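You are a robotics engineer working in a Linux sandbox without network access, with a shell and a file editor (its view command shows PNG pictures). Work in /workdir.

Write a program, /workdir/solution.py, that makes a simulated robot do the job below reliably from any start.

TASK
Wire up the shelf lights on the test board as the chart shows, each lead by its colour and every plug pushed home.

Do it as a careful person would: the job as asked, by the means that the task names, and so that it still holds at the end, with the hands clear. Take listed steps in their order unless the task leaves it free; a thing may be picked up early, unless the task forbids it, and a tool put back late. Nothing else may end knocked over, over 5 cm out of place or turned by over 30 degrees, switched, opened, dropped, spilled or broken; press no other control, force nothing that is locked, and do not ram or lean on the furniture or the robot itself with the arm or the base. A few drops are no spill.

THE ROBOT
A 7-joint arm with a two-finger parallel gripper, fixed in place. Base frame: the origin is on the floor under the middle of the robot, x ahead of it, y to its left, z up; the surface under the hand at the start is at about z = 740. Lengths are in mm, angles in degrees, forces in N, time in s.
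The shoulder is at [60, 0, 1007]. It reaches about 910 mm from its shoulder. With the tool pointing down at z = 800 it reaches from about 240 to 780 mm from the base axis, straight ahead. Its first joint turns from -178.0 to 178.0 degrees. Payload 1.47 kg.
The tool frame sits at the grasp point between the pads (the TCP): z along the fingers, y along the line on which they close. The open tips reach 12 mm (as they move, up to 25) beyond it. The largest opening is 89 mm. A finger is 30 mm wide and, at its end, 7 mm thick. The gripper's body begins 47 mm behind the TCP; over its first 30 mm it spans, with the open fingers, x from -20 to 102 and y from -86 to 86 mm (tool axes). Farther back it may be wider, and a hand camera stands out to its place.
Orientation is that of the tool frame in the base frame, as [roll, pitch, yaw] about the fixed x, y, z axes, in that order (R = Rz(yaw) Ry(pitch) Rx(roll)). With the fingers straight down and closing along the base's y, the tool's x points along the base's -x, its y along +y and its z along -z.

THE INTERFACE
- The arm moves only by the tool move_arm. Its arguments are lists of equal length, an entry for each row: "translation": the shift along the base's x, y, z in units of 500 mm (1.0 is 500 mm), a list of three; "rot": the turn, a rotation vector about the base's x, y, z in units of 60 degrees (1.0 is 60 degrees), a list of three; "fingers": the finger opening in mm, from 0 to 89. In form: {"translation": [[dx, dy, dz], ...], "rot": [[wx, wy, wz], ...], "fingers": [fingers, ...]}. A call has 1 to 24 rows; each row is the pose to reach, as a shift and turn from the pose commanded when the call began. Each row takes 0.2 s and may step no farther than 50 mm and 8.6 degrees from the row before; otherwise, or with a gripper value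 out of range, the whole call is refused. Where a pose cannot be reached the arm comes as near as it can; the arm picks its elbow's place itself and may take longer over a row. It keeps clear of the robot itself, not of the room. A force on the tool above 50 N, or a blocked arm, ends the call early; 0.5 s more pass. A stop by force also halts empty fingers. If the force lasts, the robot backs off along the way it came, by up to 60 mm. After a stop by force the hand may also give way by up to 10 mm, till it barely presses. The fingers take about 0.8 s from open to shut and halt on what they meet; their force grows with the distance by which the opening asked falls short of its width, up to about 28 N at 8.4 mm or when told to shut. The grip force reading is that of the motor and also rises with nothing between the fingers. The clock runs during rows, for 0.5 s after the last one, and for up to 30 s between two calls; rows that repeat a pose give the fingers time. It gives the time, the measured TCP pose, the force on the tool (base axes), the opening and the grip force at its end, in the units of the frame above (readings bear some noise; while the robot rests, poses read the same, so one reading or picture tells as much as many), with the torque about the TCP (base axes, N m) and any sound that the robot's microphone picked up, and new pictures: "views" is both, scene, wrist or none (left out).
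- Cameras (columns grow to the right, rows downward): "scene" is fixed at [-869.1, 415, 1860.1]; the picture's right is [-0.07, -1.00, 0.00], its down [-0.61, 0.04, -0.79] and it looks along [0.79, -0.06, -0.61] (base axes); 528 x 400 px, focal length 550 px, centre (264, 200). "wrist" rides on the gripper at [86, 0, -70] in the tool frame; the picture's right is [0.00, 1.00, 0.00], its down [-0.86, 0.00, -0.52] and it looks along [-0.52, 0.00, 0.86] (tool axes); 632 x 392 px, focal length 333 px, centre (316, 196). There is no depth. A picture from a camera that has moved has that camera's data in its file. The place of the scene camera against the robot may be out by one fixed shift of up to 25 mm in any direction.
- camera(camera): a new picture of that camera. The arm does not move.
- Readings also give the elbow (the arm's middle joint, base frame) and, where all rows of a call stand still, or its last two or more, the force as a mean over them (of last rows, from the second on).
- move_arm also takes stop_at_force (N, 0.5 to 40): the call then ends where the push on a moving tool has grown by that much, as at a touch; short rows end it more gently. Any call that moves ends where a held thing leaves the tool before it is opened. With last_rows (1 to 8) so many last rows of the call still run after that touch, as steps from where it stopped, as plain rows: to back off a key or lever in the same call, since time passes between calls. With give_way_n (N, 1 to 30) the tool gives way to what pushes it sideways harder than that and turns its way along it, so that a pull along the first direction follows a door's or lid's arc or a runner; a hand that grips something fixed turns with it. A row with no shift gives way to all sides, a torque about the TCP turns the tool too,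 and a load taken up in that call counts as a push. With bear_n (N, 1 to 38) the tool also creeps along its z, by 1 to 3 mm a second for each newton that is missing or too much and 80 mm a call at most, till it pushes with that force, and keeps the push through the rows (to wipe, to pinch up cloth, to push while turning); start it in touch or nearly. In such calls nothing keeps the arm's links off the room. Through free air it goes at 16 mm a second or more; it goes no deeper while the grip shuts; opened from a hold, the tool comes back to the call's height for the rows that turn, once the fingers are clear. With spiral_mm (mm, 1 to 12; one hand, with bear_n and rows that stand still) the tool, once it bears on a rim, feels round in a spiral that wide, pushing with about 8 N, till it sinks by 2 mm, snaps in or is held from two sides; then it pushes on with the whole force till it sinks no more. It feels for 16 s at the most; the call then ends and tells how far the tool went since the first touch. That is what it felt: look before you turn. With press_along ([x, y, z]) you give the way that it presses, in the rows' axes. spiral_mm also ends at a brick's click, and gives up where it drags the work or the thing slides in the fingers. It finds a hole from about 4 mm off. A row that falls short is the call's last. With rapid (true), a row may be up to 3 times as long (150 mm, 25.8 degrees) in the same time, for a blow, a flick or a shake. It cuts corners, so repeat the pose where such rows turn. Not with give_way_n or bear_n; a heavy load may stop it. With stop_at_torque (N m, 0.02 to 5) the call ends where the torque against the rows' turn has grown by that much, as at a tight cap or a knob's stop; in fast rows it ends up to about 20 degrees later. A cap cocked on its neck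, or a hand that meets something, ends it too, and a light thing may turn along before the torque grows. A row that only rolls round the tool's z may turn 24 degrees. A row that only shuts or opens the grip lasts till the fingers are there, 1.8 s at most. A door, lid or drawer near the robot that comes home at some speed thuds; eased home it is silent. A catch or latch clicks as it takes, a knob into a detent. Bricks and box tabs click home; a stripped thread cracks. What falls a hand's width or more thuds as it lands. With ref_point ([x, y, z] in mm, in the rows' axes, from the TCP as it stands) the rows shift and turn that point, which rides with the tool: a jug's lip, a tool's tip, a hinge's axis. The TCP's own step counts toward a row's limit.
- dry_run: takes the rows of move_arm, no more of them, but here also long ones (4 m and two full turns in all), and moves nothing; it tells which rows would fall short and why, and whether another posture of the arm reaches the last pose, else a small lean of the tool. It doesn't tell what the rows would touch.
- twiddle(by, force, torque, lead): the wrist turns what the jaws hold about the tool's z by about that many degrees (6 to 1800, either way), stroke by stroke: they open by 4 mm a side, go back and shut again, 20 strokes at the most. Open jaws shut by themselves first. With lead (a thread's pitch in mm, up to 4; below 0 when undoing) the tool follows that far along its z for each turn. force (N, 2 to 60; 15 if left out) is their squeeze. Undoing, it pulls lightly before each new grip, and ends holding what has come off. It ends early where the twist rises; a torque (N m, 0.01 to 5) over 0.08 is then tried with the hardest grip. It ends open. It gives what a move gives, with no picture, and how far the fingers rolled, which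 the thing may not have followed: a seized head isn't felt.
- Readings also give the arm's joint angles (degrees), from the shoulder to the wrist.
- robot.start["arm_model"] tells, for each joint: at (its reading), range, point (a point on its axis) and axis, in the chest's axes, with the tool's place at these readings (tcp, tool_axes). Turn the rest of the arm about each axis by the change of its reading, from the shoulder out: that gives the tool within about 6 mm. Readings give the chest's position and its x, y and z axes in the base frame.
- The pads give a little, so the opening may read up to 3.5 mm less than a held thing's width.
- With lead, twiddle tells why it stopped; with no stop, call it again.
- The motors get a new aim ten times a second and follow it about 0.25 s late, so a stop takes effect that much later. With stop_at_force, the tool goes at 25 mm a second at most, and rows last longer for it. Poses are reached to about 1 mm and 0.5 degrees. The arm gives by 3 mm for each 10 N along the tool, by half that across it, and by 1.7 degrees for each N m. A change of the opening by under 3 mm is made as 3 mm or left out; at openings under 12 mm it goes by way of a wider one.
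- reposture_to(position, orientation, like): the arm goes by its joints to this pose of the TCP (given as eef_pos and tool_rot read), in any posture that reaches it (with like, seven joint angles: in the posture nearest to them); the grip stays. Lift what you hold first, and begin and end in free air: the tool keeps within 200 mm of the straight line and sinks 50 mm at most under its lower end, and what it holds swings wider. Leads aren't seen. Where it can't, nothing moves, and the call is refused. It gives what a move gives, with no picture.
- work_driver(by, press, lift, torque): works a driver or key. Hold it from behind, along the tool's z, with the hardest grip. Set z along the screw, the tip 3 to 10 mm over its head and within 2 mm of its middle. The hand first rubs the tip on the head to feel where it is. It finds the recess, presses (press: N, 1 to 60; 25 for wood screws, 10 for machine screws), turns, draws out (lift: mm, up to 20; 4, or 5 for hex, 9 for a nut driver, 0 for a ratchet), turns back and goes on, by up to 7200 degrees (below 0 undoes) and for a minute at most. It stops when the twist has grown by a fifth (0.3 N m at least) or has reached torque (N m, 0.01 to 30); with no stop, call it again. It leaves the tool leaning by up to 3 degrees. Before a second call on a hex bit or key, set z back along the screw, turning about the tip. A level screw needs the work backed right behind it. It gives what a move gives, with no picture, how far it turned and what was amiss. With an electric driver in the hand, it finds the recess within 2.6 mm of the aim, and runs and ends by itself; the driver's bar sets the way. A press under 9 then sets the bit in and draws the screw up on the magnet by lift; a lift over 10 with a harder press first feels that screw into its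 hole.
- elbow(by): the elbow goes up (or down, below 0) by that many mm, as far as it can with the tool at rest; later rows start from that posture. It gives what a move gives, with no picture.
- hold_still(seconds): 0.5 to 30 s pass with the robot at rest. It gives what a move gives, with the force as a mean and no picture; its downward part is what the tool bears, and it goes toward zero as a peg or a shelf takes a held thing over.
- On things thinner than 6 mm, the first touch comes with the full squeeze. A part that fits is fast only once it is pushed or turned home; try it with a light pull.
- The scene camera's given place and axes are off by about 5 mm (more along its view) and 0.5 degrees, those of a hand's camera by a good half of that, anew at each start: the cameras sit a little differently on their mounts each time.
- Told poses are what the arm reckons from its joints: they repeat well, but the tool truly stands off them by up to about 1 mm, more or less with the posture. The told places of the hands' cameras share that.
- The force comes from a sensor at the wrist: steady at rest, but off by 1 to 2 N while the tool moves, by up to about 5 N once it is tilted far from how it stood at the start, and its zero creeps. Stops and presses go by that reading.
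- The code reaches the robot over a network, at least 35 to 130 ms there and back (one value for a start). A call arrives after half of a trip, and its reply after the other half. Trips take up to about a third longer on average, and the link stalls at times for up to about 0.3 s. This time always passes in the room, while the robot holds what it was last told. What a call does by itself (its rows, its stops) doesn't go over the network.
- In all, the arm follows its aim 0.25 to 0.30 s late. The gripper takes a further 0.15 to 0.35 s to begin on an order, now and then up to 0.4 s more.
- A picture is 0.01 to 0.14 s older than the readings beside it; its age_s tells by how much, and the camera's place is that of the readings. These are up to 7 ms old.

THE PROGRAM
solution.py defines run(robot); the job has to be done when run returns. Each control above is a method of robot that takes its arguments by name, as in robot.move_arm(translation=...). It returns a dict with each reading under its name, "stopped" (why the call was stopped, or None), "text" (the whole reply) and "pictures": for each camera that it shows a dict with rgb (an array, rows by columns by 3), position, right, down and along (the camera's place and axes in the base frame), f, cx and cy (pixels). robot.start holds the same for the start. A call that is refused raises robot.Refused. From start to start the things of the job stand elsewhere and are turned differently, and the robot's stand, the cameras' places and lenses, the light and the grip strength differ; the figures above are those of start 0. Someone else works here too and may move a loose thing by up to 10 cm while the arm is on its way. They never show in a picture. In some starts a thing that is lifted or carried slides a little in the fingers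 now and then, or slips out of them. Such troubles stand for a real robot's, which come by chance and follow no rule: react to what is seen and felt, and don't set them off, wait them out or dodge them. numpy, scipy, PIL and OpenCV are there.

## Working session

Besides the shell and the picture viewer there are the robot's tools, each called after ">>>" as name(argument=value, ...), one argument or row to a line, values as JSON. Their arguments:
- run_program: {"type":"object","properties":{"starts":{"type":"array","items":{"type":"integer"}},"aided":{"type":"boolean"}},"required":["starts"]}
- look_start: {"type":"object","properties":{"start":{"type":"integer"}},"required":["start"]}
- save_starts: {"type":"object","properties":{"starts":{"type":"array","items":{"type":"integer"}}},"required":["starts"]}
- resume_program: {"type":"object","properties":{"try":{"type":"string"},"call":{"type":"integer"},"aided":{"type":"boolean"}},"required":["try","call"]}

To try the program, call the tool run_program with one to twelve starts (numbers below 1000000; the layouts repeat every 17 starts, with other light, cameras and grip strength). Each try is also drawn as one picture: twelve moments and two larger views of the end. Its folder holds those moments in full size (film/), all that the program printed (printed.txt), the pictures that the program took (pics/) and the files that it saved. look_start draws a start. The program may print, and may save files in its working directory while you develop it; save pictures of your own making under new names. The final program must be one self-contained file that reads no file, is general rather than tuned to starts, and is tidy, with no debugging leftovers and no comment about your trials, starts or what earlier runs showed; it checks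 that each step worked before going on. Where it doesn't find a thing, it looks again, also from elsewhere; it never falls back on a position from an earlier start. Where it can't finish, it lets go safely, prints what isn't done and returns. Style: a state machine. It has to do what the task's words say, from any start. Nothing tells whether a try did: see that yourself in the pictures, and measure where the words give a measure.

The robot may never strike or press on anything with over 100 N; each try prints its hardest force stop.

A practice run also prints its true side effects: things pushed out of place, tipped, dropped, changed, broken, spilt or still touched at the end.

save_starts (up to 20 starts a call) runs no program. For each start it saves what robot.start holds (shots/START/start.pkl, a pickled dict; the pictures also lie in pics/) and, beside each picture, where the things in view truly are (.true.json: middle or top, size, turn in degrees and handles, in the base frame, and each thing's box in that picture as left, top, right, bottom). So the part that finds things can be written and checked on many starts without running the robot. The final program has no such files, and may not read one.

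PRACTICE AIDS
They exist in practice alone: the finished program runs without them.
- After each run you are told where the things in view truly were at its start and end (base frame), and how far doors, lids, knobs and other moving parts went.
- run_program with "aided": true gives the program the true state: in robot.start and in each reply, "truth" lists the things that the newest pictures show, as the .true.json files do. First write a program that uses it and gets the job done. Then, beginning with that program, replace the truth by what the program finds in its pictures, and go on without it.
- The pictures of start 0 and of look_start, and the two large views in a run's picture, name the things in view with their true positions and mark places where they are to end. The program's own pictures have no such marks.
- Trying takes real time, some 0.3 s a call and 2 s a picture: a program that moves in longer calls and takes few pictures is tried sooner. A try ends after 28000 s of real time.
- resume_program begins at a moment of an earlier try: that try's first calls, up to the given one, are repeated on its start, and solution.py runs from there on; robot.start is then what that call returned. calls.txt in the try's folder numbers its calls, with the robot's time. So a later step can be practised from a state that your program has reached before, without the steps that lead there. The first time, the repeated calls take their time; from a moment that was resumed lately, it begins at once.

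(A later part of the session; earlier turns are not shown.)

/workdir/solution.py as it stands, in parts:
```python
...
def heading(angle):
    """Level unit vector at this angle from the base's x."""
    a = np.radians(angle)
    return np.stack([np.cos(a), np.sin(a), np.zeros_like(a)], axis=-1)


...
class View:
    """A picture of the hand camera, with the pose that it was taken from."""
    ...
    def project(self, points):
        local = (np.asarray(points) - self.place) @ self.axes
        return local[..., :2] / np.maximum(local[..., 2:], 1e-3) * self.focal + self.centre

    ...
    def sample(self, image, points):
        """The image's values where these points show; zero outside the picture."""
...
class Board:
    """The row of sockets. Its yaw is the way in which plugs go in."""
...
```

>>> run_program(
  starts=[15,8,10,1,7],
  aided=true,
)

```text
start 15: the program ran to its end; ended at 57 s after 31 calls; force stops 0; side effects: none; picture: runs/006_start15/film.png
truly, at the start (base frame, mm): red lead middle [330.0, -1.0, 742.0]; red plug middle [444.0, -3.0, 746.0], turned -107.0 degrees; red plug middle [425.0, -64.0, 746.0], turned -107.0 degrees; yellow lead middle [406.0, 298.0, 742.0]; yellow plug middle [512.0, 256.0, 746.0], turned -128.0 degrees; yellow plug middle [473.0, 206.0, 746.0], turned -128.0 degrees; blue lead middle [330.0, -307.0, 744.0]; blue plug middle [408.0, -223.0, 746.0], turned -56.0 degrees; blue plug middle [440.0, -276.0, 746.0], turned -61.0 degrees; green lead middle [353.0, -333.0, 742.0]; green plug middle [465.0, -354.0, 746.0], turned -117.0 degrees; green plug middle [437.0, -411.0, 746.0], turned -114.0 degrees; black lead middle [397.0, -220.0, 742.0]; black plug middle [492.0, -158.0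, 746.0], turned -73.0 degrees; black plug middle [511.0, -219.0, 746.0], turned -73.0 degrees
truly, at the end (base frame, mm): red lead middle [330.0, -1.0, 742.0]; red plug middle [444.0, -3.0, 746.0], turned -107.0 degrees; red plug middle [425.0, -64.0, 746.0], turned -107.0 degrees; yellow lead middle [406.0, 298.0, 742.0]; yellow plug middle [512.0, 256.0, 746.0], turned -128.0 degrees; yellow plug middle [473.0, 206.0, 746.0], turned -128.0 degrees; blue lead middle [330.0, -307.0, 744.0]; blue plug middle [408.0, -223.0, 746.0], turned -56.0 degrees; blue plug middle [440.0, -276.0, 746.0], turned -61.0 degrees; green lead middle [353.0, -333.0, 742.0]; green plug middle [465.0, -354.0, 746.0], turned -117.0 degrees; green plug middle [437.0, -411.0, 746.0], turned -114.0 degrees; black lead middle [397.0, -220.0, 742.0]; black plug middle [492.0, -158.0, 746.0], turned -73.0 degrees; black plug middle [511.0, -219.0, 746.0], turned -73.0 degrees; short divider middle [515.0, 363.0, 767.0], turned 0.0 degrees
[4.0000e-02 5.6506e+02 7.8566e+02] [ 189.    84.    -6.   -56.  -105.9 -199.  -290.9 -340.9 -390.9 -475.8] [3, 5, 6, 4, 6, 3, 3, 2, 2, 2] [-1.21  2.1   0.76  0.09  0.05  0.06] 0.13

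start 8: the program ran to its end; ended at 53 s after 30 calls; force stops 0; side effects: none; picture: runs/006_start8/film.png
truly, at the start (base frame, mm): red lead middle [400.0, 12.0, 742.0]; red plug middle [505.0, 56.0, 746.0], turned -84.0 degrees; red plug middle [512.0, -8.0, 746.0], turned -84.0 degrees; yellow lead middle [275.0, 43.0, 740.0]; yellow plug middle [359.0, 121.0, 746.0], turned -63.0 degrees; yellow plug middle [386.0, 65.0, 747.0], turned -62.0 degrees; blue lead middle [391.0, -357.0, 742.0]; blue plug middle [498.0, -319.0, 746.0], turned -87.0 degrees; blue plug middle [502.0, -383.0, 746.0], turned -87.0 degrees; green lead middle [397.0, -466.0, 742.0]; green plug middle [507.0, -495.0, 746.0], turned -121.0 degrees; green plug middle [474.0, -550.0, 746.0], turned -121.0 degrees; black lead middle [370.0, -256.0, 742.0]; black plug middle [460.0, -186.0, 746.0], turned -68.0 degrees; black plug middle [484.0, -245.0, 746.0], turned -68.0 degrees; wiring chart middle [820.0, -224.0, 873.0], turned -83.0 degrees
truly, at the end (base frame, mm): red lead middle [400.0, 12.0, 742.0]; yellow lead middle [275.0, 43.0, 740.0]; yellow plug middle [359.0, 121.0, 746.0], turned -63.0 degrees; yellow plug middle [386.0, 65.0, 747.0], turned -62.0 degrees; black lead middle [370.0, -256.0, 742.0]; short divider middle [515.0, 313.0, 767.0], turned 0.0 degrees; short divider middle [515.0, 355.0, 767.0], turned 0.0 degrees; slotted block middle [515.0, 355.0, 749.0], turned -90.0 degrees; short divider middle [515.0, 397.0, 767.0], turned 0.0 degrees
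[ -0.   564.49 781.76] [ 139.3   34.3  -55.6 -105.7 -155.7 -248.7 -340.7 -390.7 -440.7 -525.6] [2, 5, 4, 6, 3, 3, 3, 3, 3, 2] [ 1.79  1.67  0.89 -0.36  0.13  0.03] 0.1

start 10: the program ran to its end; ended at 61 s after 32 calls; force stops 0; side effects: none; picture: runs/006_start10/film.png
truly, at the start (base frame, mm): red lead middle [343.0, 267.0, 742.0]; red plug middle [367.0, 379.0, 746.0], turned -28.0 degrees; red plug middle [424.0, 348.0, 746.0], turned -28.0 degrees; yellow lead middle [193.0, 477.0, 742.0]; yellow plug middle [287.0, 543.0, 746.0], turned -71.0 degrees; yellow plug middle [307.0, 482.0, 746.0], turned -71.0 degrees; blue lead middle [374.0, 131.0, 737.0]; blue plug middle [438.0, 225.0, 747.0], turned -51.0 degrees; blue plug middle [478.0, 176.0, 746.0], turned -50.0 degrees; green lead middle [556.0, 30.0, 742.0]; green plug middle [652.0, 90.0, 746.0], turned -74.0 degrees; green plug middle [670.0, 29.0, 746.0], turned -74.0 degrees; black lead middle [415.0, 229.0, 744.0]; black plug middle [463.0, 321.0, 746.0], turned -54.0 degrees; black plug middle [501.0, 269.0, 746.0], turned -54.0 degrees
truly, at the end (base frame, mm): red lead middle [343.0, 267.0, 742.0]; red plug middle [367.0, 379.0, 746.0], turned -28.0 degrees; red plug middle [424.0, 348.0, 746.0], turned -28.0 degrees; yellow lead middle [193.0, 477.0, 742.0]; yellow plug middle [287.0, 543.0, 746.0], turned -71.0 degrees; yellow plug middle [307.0, 482.0, 746.0], turned -71.0 degrees; blue lead middle [374.0, 131.0, 737.0]; blue plug middle [438.0, 225.0, 747.0], turned -51.0 degrees; green lead middle [556.0, 30.0, 742.0]; black lead middle [415.0, 229.0, 744.0]; black plug middle [463.0, 321.0, 746.0], turned -54.0 degrees; short divider middle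 [178.0, 692.0, 767.0], turned 45.0 degrees; short divider middle [148.0, 721.0, 767.0], turned 45.0 degrees; slotted block middle [148.0, 721.0, 749.0], turned -45.0 degrees; wiring chart middle [721.0, 526.0, 873.0], turned -44.0 degrees
[ 45.01 664.72 787.41] [ 190.4   85.3   -4.8  -54.8 -104.9 -197.9 -289.8 -339.8 -389.9 -474.8] [3, 4, 5, 5, 5, 4, 3, 3, 2, 2] [ 1.09 -0.9  -0.84  0.36  0.1   0.1 ] 0.16

start 1: the program ran to its end; ended at 49 s after 29 calls; force stops 0; side effects: none; picture: runs/006_start1/film.png
truly, at the start (base frame, mm): red lead middle [368.0, 277.0, 744.0]; red plug middle [374.0, 391.0, 746.0], turned -23.0 degrees; red plug middle [433.0, 369.0, 746.0], turned -20.0 degrees; yellow lead middle [299.0, 420.0, 742.0]; yellow plug middle [363.0, 514.0, 746.0], turned -51.0 degrees; yellow plug middle [404.0, 465.0, 746.0], turned -51.0 degrees; blue lead middle [520.0, 66.0, 743.0]; blue plug middle [581.0, 162.0, 746.0], turned -49.0 degrees; blue plug middle [623.0, 114.0, 746.0], turned -48.0 degrees; green lead middle [624.0, 98.0, 742.0]; green plug middle [715.0, 167.0, 746.0], turned -69.0 degrees; green plug middle [738.0, 107.0, 746.0], turned -69.0 degrees; black lead middle [415.0, 265.0, 742.0]; black plug middle [492.0, 349.0, 746.0], turned -59.0 degrees; black plug middle [525.0, 295.0, 746.0], turned -59.0 degrees; compartment lid middle [57.0, 580.0, 752.0], turned -39.0 degrees
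truly, at the end (base frame, mm): red lead middle [368.0, 277.0, 744.0]; red plug middle [374.0, 391.0, 746.0], turned -23.0 degrees; red plug middle [433.0, 369.0, 746.0], turned -20.0 degrees; yellow lead middle [299.0, 420.0, 742.0]; yellow plug middle [363.0, 514.0, 746.0], turned -51.0 degrees; yellow plug middle [404.0, 465.0, 746.0], turned -51.0 degrees; blue lead middle [520.0, 66.0, 743.0]; blue plug middle [581.0, 162.0, 746.0], turned -49.0 degrees; blue plug middle [623.0, 114.0, 746.0], turned -48.0 degrees; green lead middle [624.0, 98.0, 742.0]; green plug middle [715.0, 167.0, 746.0], turned -69.0 degrees; green plug middle [738.0, 107.0, 746.0], turned -69.0 degrees; black lead middle [415.0, 265.0, 742.0]; black plug middle [492.0, 349.0, 746.0], turned -59.0 degrees; black plug middle [525.0, 295.0, 746.0], turned -59.0 degrees; short divider middle [214.0, 656.0, 767.0], turned 45.0 degrees
[ 45.07 663.24 785.43] [ 138.9   33.8  -56.2 -106.2 -156.1 -249.1 -341.2 -391.  -441.1 -526.2] [3, 6, 5, 4, 6, 3, 2, 2, 2, 2] [-2.91  1.2   0.53  0.14 -0.12 -0.2 ] 0.15

start 7: the program ran to its end; ended at 53 s after 30 calls; force stops 0; side effects: none; picture: runs/006_start7/film.png
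truly, at the start (base frame, mm): red lead middle [382.0, -117.0, 742.0]; red plug middle [470.0, -45.0, 746.0], turned -67.0 degrees; red plug middle [495.0, -103.0, 746.0], turned -67.0 degrees; yellow lead middle [379.0, 104.0, 742.0]; yellow plug middle [493.0, 106.0, 746.0], turned -105.0 degrees; yellow plug middle [476.0, 44.0, 746.0], turned -105.0 degrees; blue lead middle [296.0, -441.0, 742.0]; blue plug middle [388.0, -374.0, 746.0], turned -70.0 degrees; blue plug middle [410.0, -433.0, 746.0], turned -70.0 degrees; green lead middle [396.0, -596.0, 742.0]; green plug middle [501.0, -550.0, 746.0], turned -82.0 degrees; green plug middle [509.0, -613.0, 746.0], turned -82.0 degrees; black lead middle [355.0, -223.0, 742.0]; black plug middle [465.0, -194.0, 746.0], turned -91.0 degrees; black plug middle [463.0, -258.0, 746.0], turned -91.0 degrees; wiring chart middle [815.0, -281.0, 873.0], turned -100.0 degrees
truly, at the end (base frame, mm): red lead middle [382.0, -117.0, 742.0]; red plug middle [470.0, -45.0, 746.0], turned -67.0 degrees; red plug middle [495.0, -103.0, 746.0], turned -67.0 degrees; yellow lead middle [379.0, 104.0, 742.0]; yellow plug middle [493.0, 106.0, 746.0], turned -105.0 degrees; yellow plug middle [476.0, 44.0, 746.0], turned -105.0 degrees; blue lead middle [296.0, -441.0, 742.0]; blue plug middle [388.0, -374.0, 746.0], turned -70.0 degrees; blue plug middle [410.0, -433.0, 746.0], turned -70.0 degrees; green lead middle [396.0, -596.0, 742.0]; green plug middle [501.0, -550.0, 746.0], turned -82.0 degrees; green plug middle [509.0, -613.0, 746.0], turned -82.0 degrees; black lead middle [355.0, -223.0, 742.0]; black plug middle [465.0, -194.0, 746.0], turned -91.0 degrees; black plug middle [463.0, -258.0, 746.0], turned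 -91.0 degrees; short divider middle [515.0, 213.0, 767.0], turned 0.0 degrees
[ -0.   564.9  788.35] [  40.1  -64.9 -155.  -205.  -255.  -348.  -439.9 -489.8 -539.7 -624.6] [3, 5, 5, 4, 6, 4, 2, 3, 2, 2] [ 1.71  3.92  1.68  0.12 -0.09 -0.02] 0.09
```

```bash
cd /workdir
cat > tmp/load.py <<'EOF'
import pickle,sys,numpy as np,cv2,glob,os
sys.path.insert(0,'/workdir')
def log(run):
    f=open(f'/workdir/runs/{run}/log.pkl','rb');L=[]
    while True:
        try: L.append(pickle.load(f))
        except Exception: return L
def readings(run):
    out=[];last=None
    for n,name,opt,r in log(run):
        if 'eef_pos' in r: last=r
        else: r=dict(last,**{k:v for k,v in r.items() if k in('pictures','truth')})
        if 'wrist' in (r.get('pictures') or {}): out.append((n,r))
    return out
def sheet(L,out='/workdir/tmp/a.png',c=3,scale=1):
    L=[np.clip(i,0,255).astype(np.uint8) for i in L]
    L=[np.dstack([i]*3) if i.ndim==2 else i for i in L]
    h=max(i.shape[0] for i in L);w=max(i.shape[1] for i in L)
    G=np.zeros((h*((len(L)+c-1)//c),w*c,3),np.uint8)
    for k,i in enumerate(L): G[k//c*h:k//c*h+i.shape[0],k%c*w:k%c*w+i.shape[1]]=i
    if scale!=1: G=cv2.resize(G,None,fx=scale,fy=scale,interpolation=cv2.INTER_AREA if scale<1 else cv2.INTER_CUBIC)
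    cv2.imwrite(out,G[...,::-1])
EOF
python3 - <<'EOF'
import sys;sys.path.insert(0,'/workdir/tmp')
from load import *
L=[]
for s in (15,8,10,1,7):
    R=readings(f'006_start{s}')
    L+=[R[i][1]['pictures']['wrist']['rgb'] for i in (-7,-6,-4,-2)]
sheet(L,c=4,scale=0.7)
EOF
```

```text
(no output)
```

View /workdir/tmp/a.png

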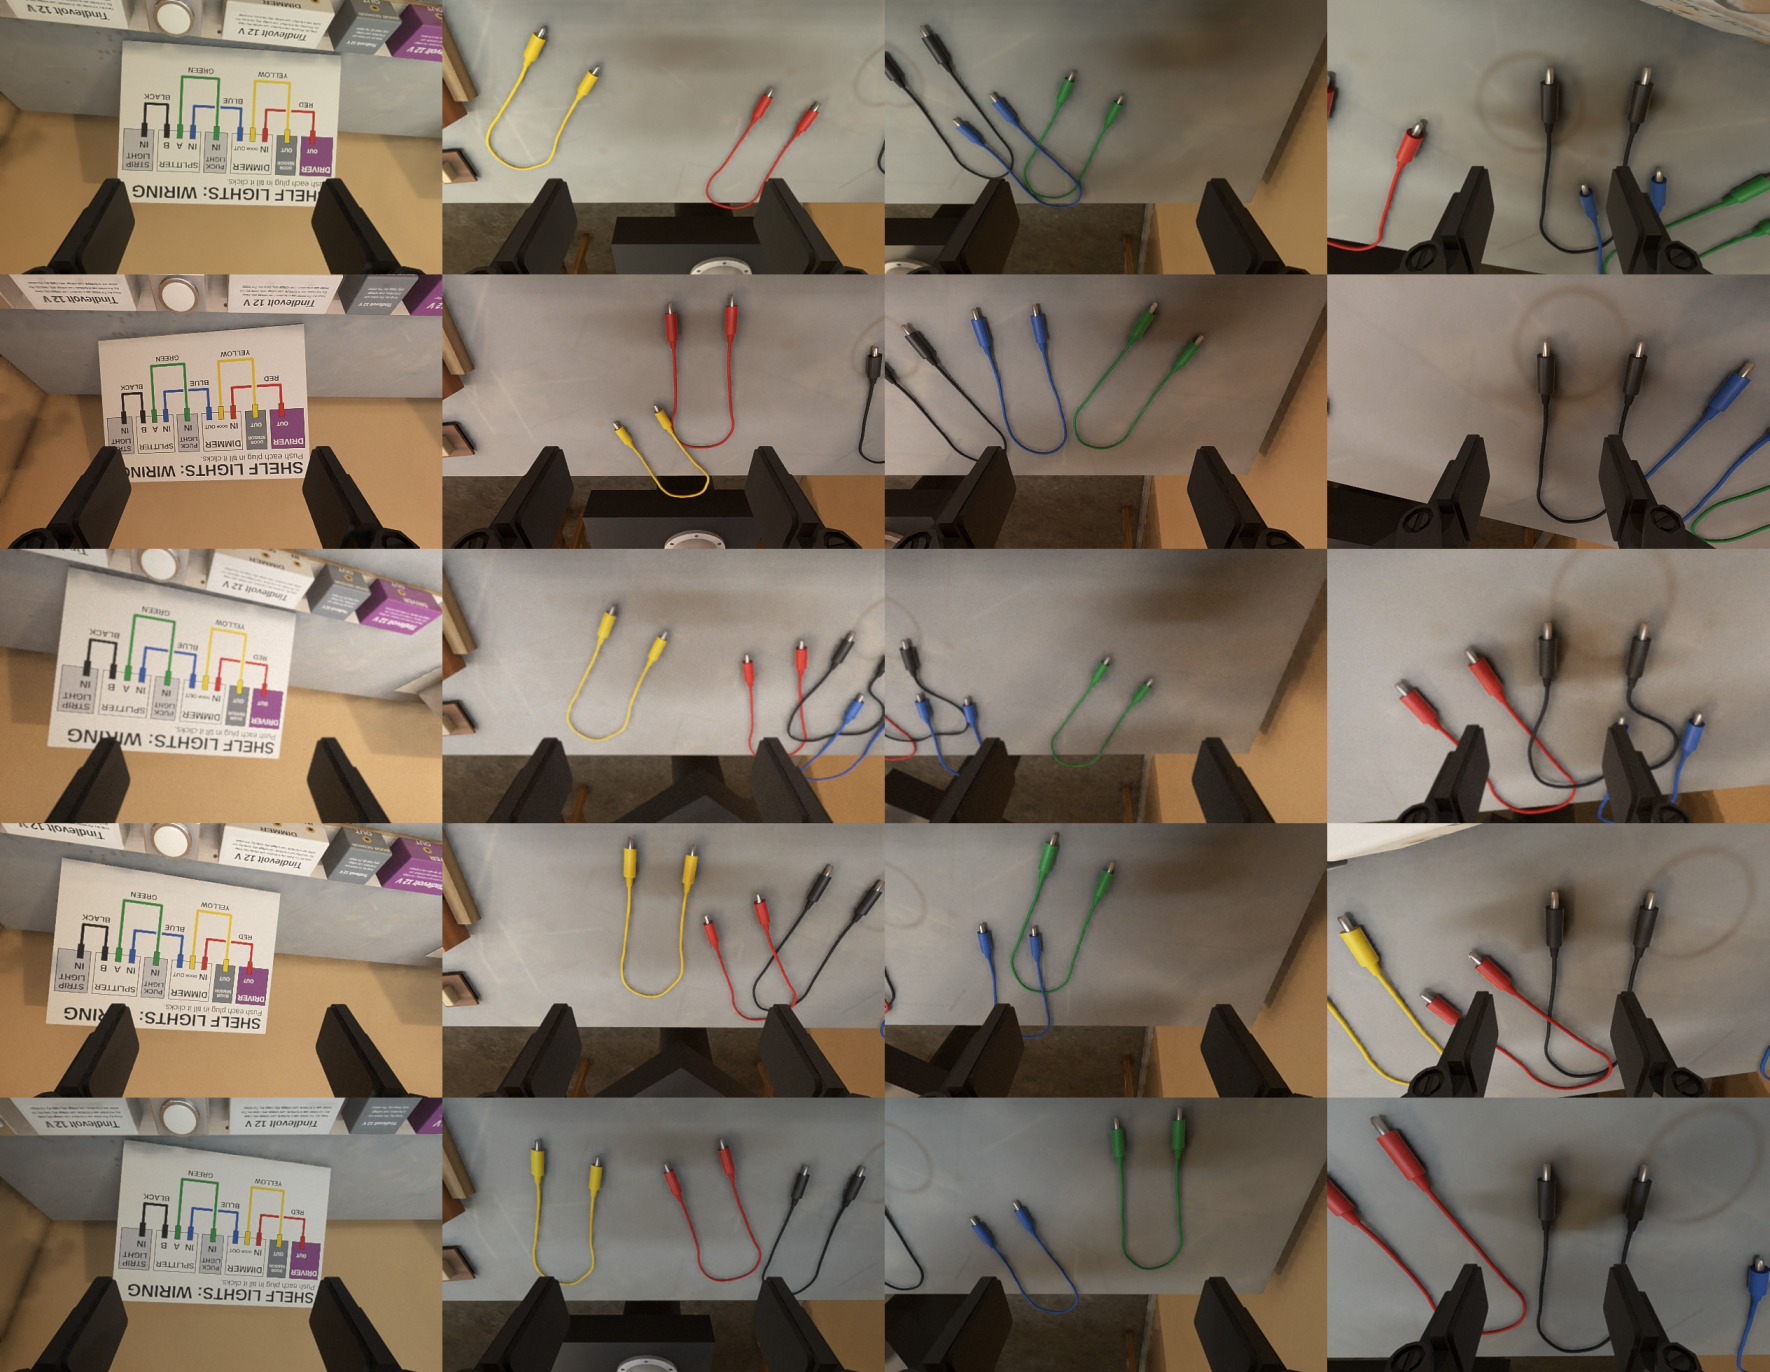

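```bash
cd /workdir; cat > tmp/t2.py <<'EOF'
import sys;sys.path.insert(0,'/workdir/tmp')
from load import *
import solution as S
out=[]
for s in (15,8,10,1,7):
    R=readings(f'006_start{s}'); b,m=pickle.load(open(f'runs/006_start{s}/board.pkl','rb')); B=S.Board(**b)
    st={}
    for n,r in R[-6:]:
        v=S.View(r,m); rgb=v.rgb
        mx=rgb.max(-1);g=((mx-rgb.min(-1))<0.3*mx)&(mx>60)
        w=np.median(rgb[g]/rgb[g].mean(-1,keepdims=True),0); rgb=rgb/w
        rgb=rgb.astype(np.float32)
        for t in r['truth']:
            if t['name'].endswith('plug') and 'box' in t:
                ax=S.heading(t['yaw']+90); c=np.array(t['centre'])+(B.table-740)*S.UP
                uv=v.project(c)
                if not(10<uv[0]<620 and 10<uv[1]<230): continue
                P=c+np.linspace(-6,6,7)[:,None,None]*ax+np.linspace(-3,3,5)[None,:,None]*S.heading(t['yaw'])
                st.setdefault(t['name'][:-5],[]).append(v.sample(rgb,P).reshape(-1,3))
    print(s,np.round(w,2),' '.join(f"{k}:{np.median(np.vstack(x),0).astype(int)}" for k,x in st.items()))
    for i in (-3,-2):
        v=S.View(R[i][1],m)
        t=min([t for t in R[i][1]['truth'] if t['name'].endswith('plug')],key=lambda t:np.linalg.norm(np.array(t['centre'])[:2]-v.tcp[:2]))
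        ax=S.heading(t['yaw']+90); ax*=np.sign(ax@B.inward); c=np.array(t['centre'])+(B.table-740)*S.UP
        a,bb=np.meshgrid(np.arange(36,-44,-1/6),np.arange(14,-14,-1/6),indexing='ij')
        im=v.sample(v.rgb,c+a[...,None]*ax+bb[...,None]*np.cross(S.UP,ax))
        for x in (24,12,0,-12,-24): im[int((36-x)*6),:14]=(255,0,255)
        out.append(im)
sheet(out,c=10)
EOF
python3 tmp/t2.py
```

```text
15 [1.07 1.02 0.9 ] 
8 [1.09 0.99 0.92] 
10 [1.07 1.   0.94] 
1 [1.06 1.   0.94] 
7 [1.02 1.01 0.97] 
```

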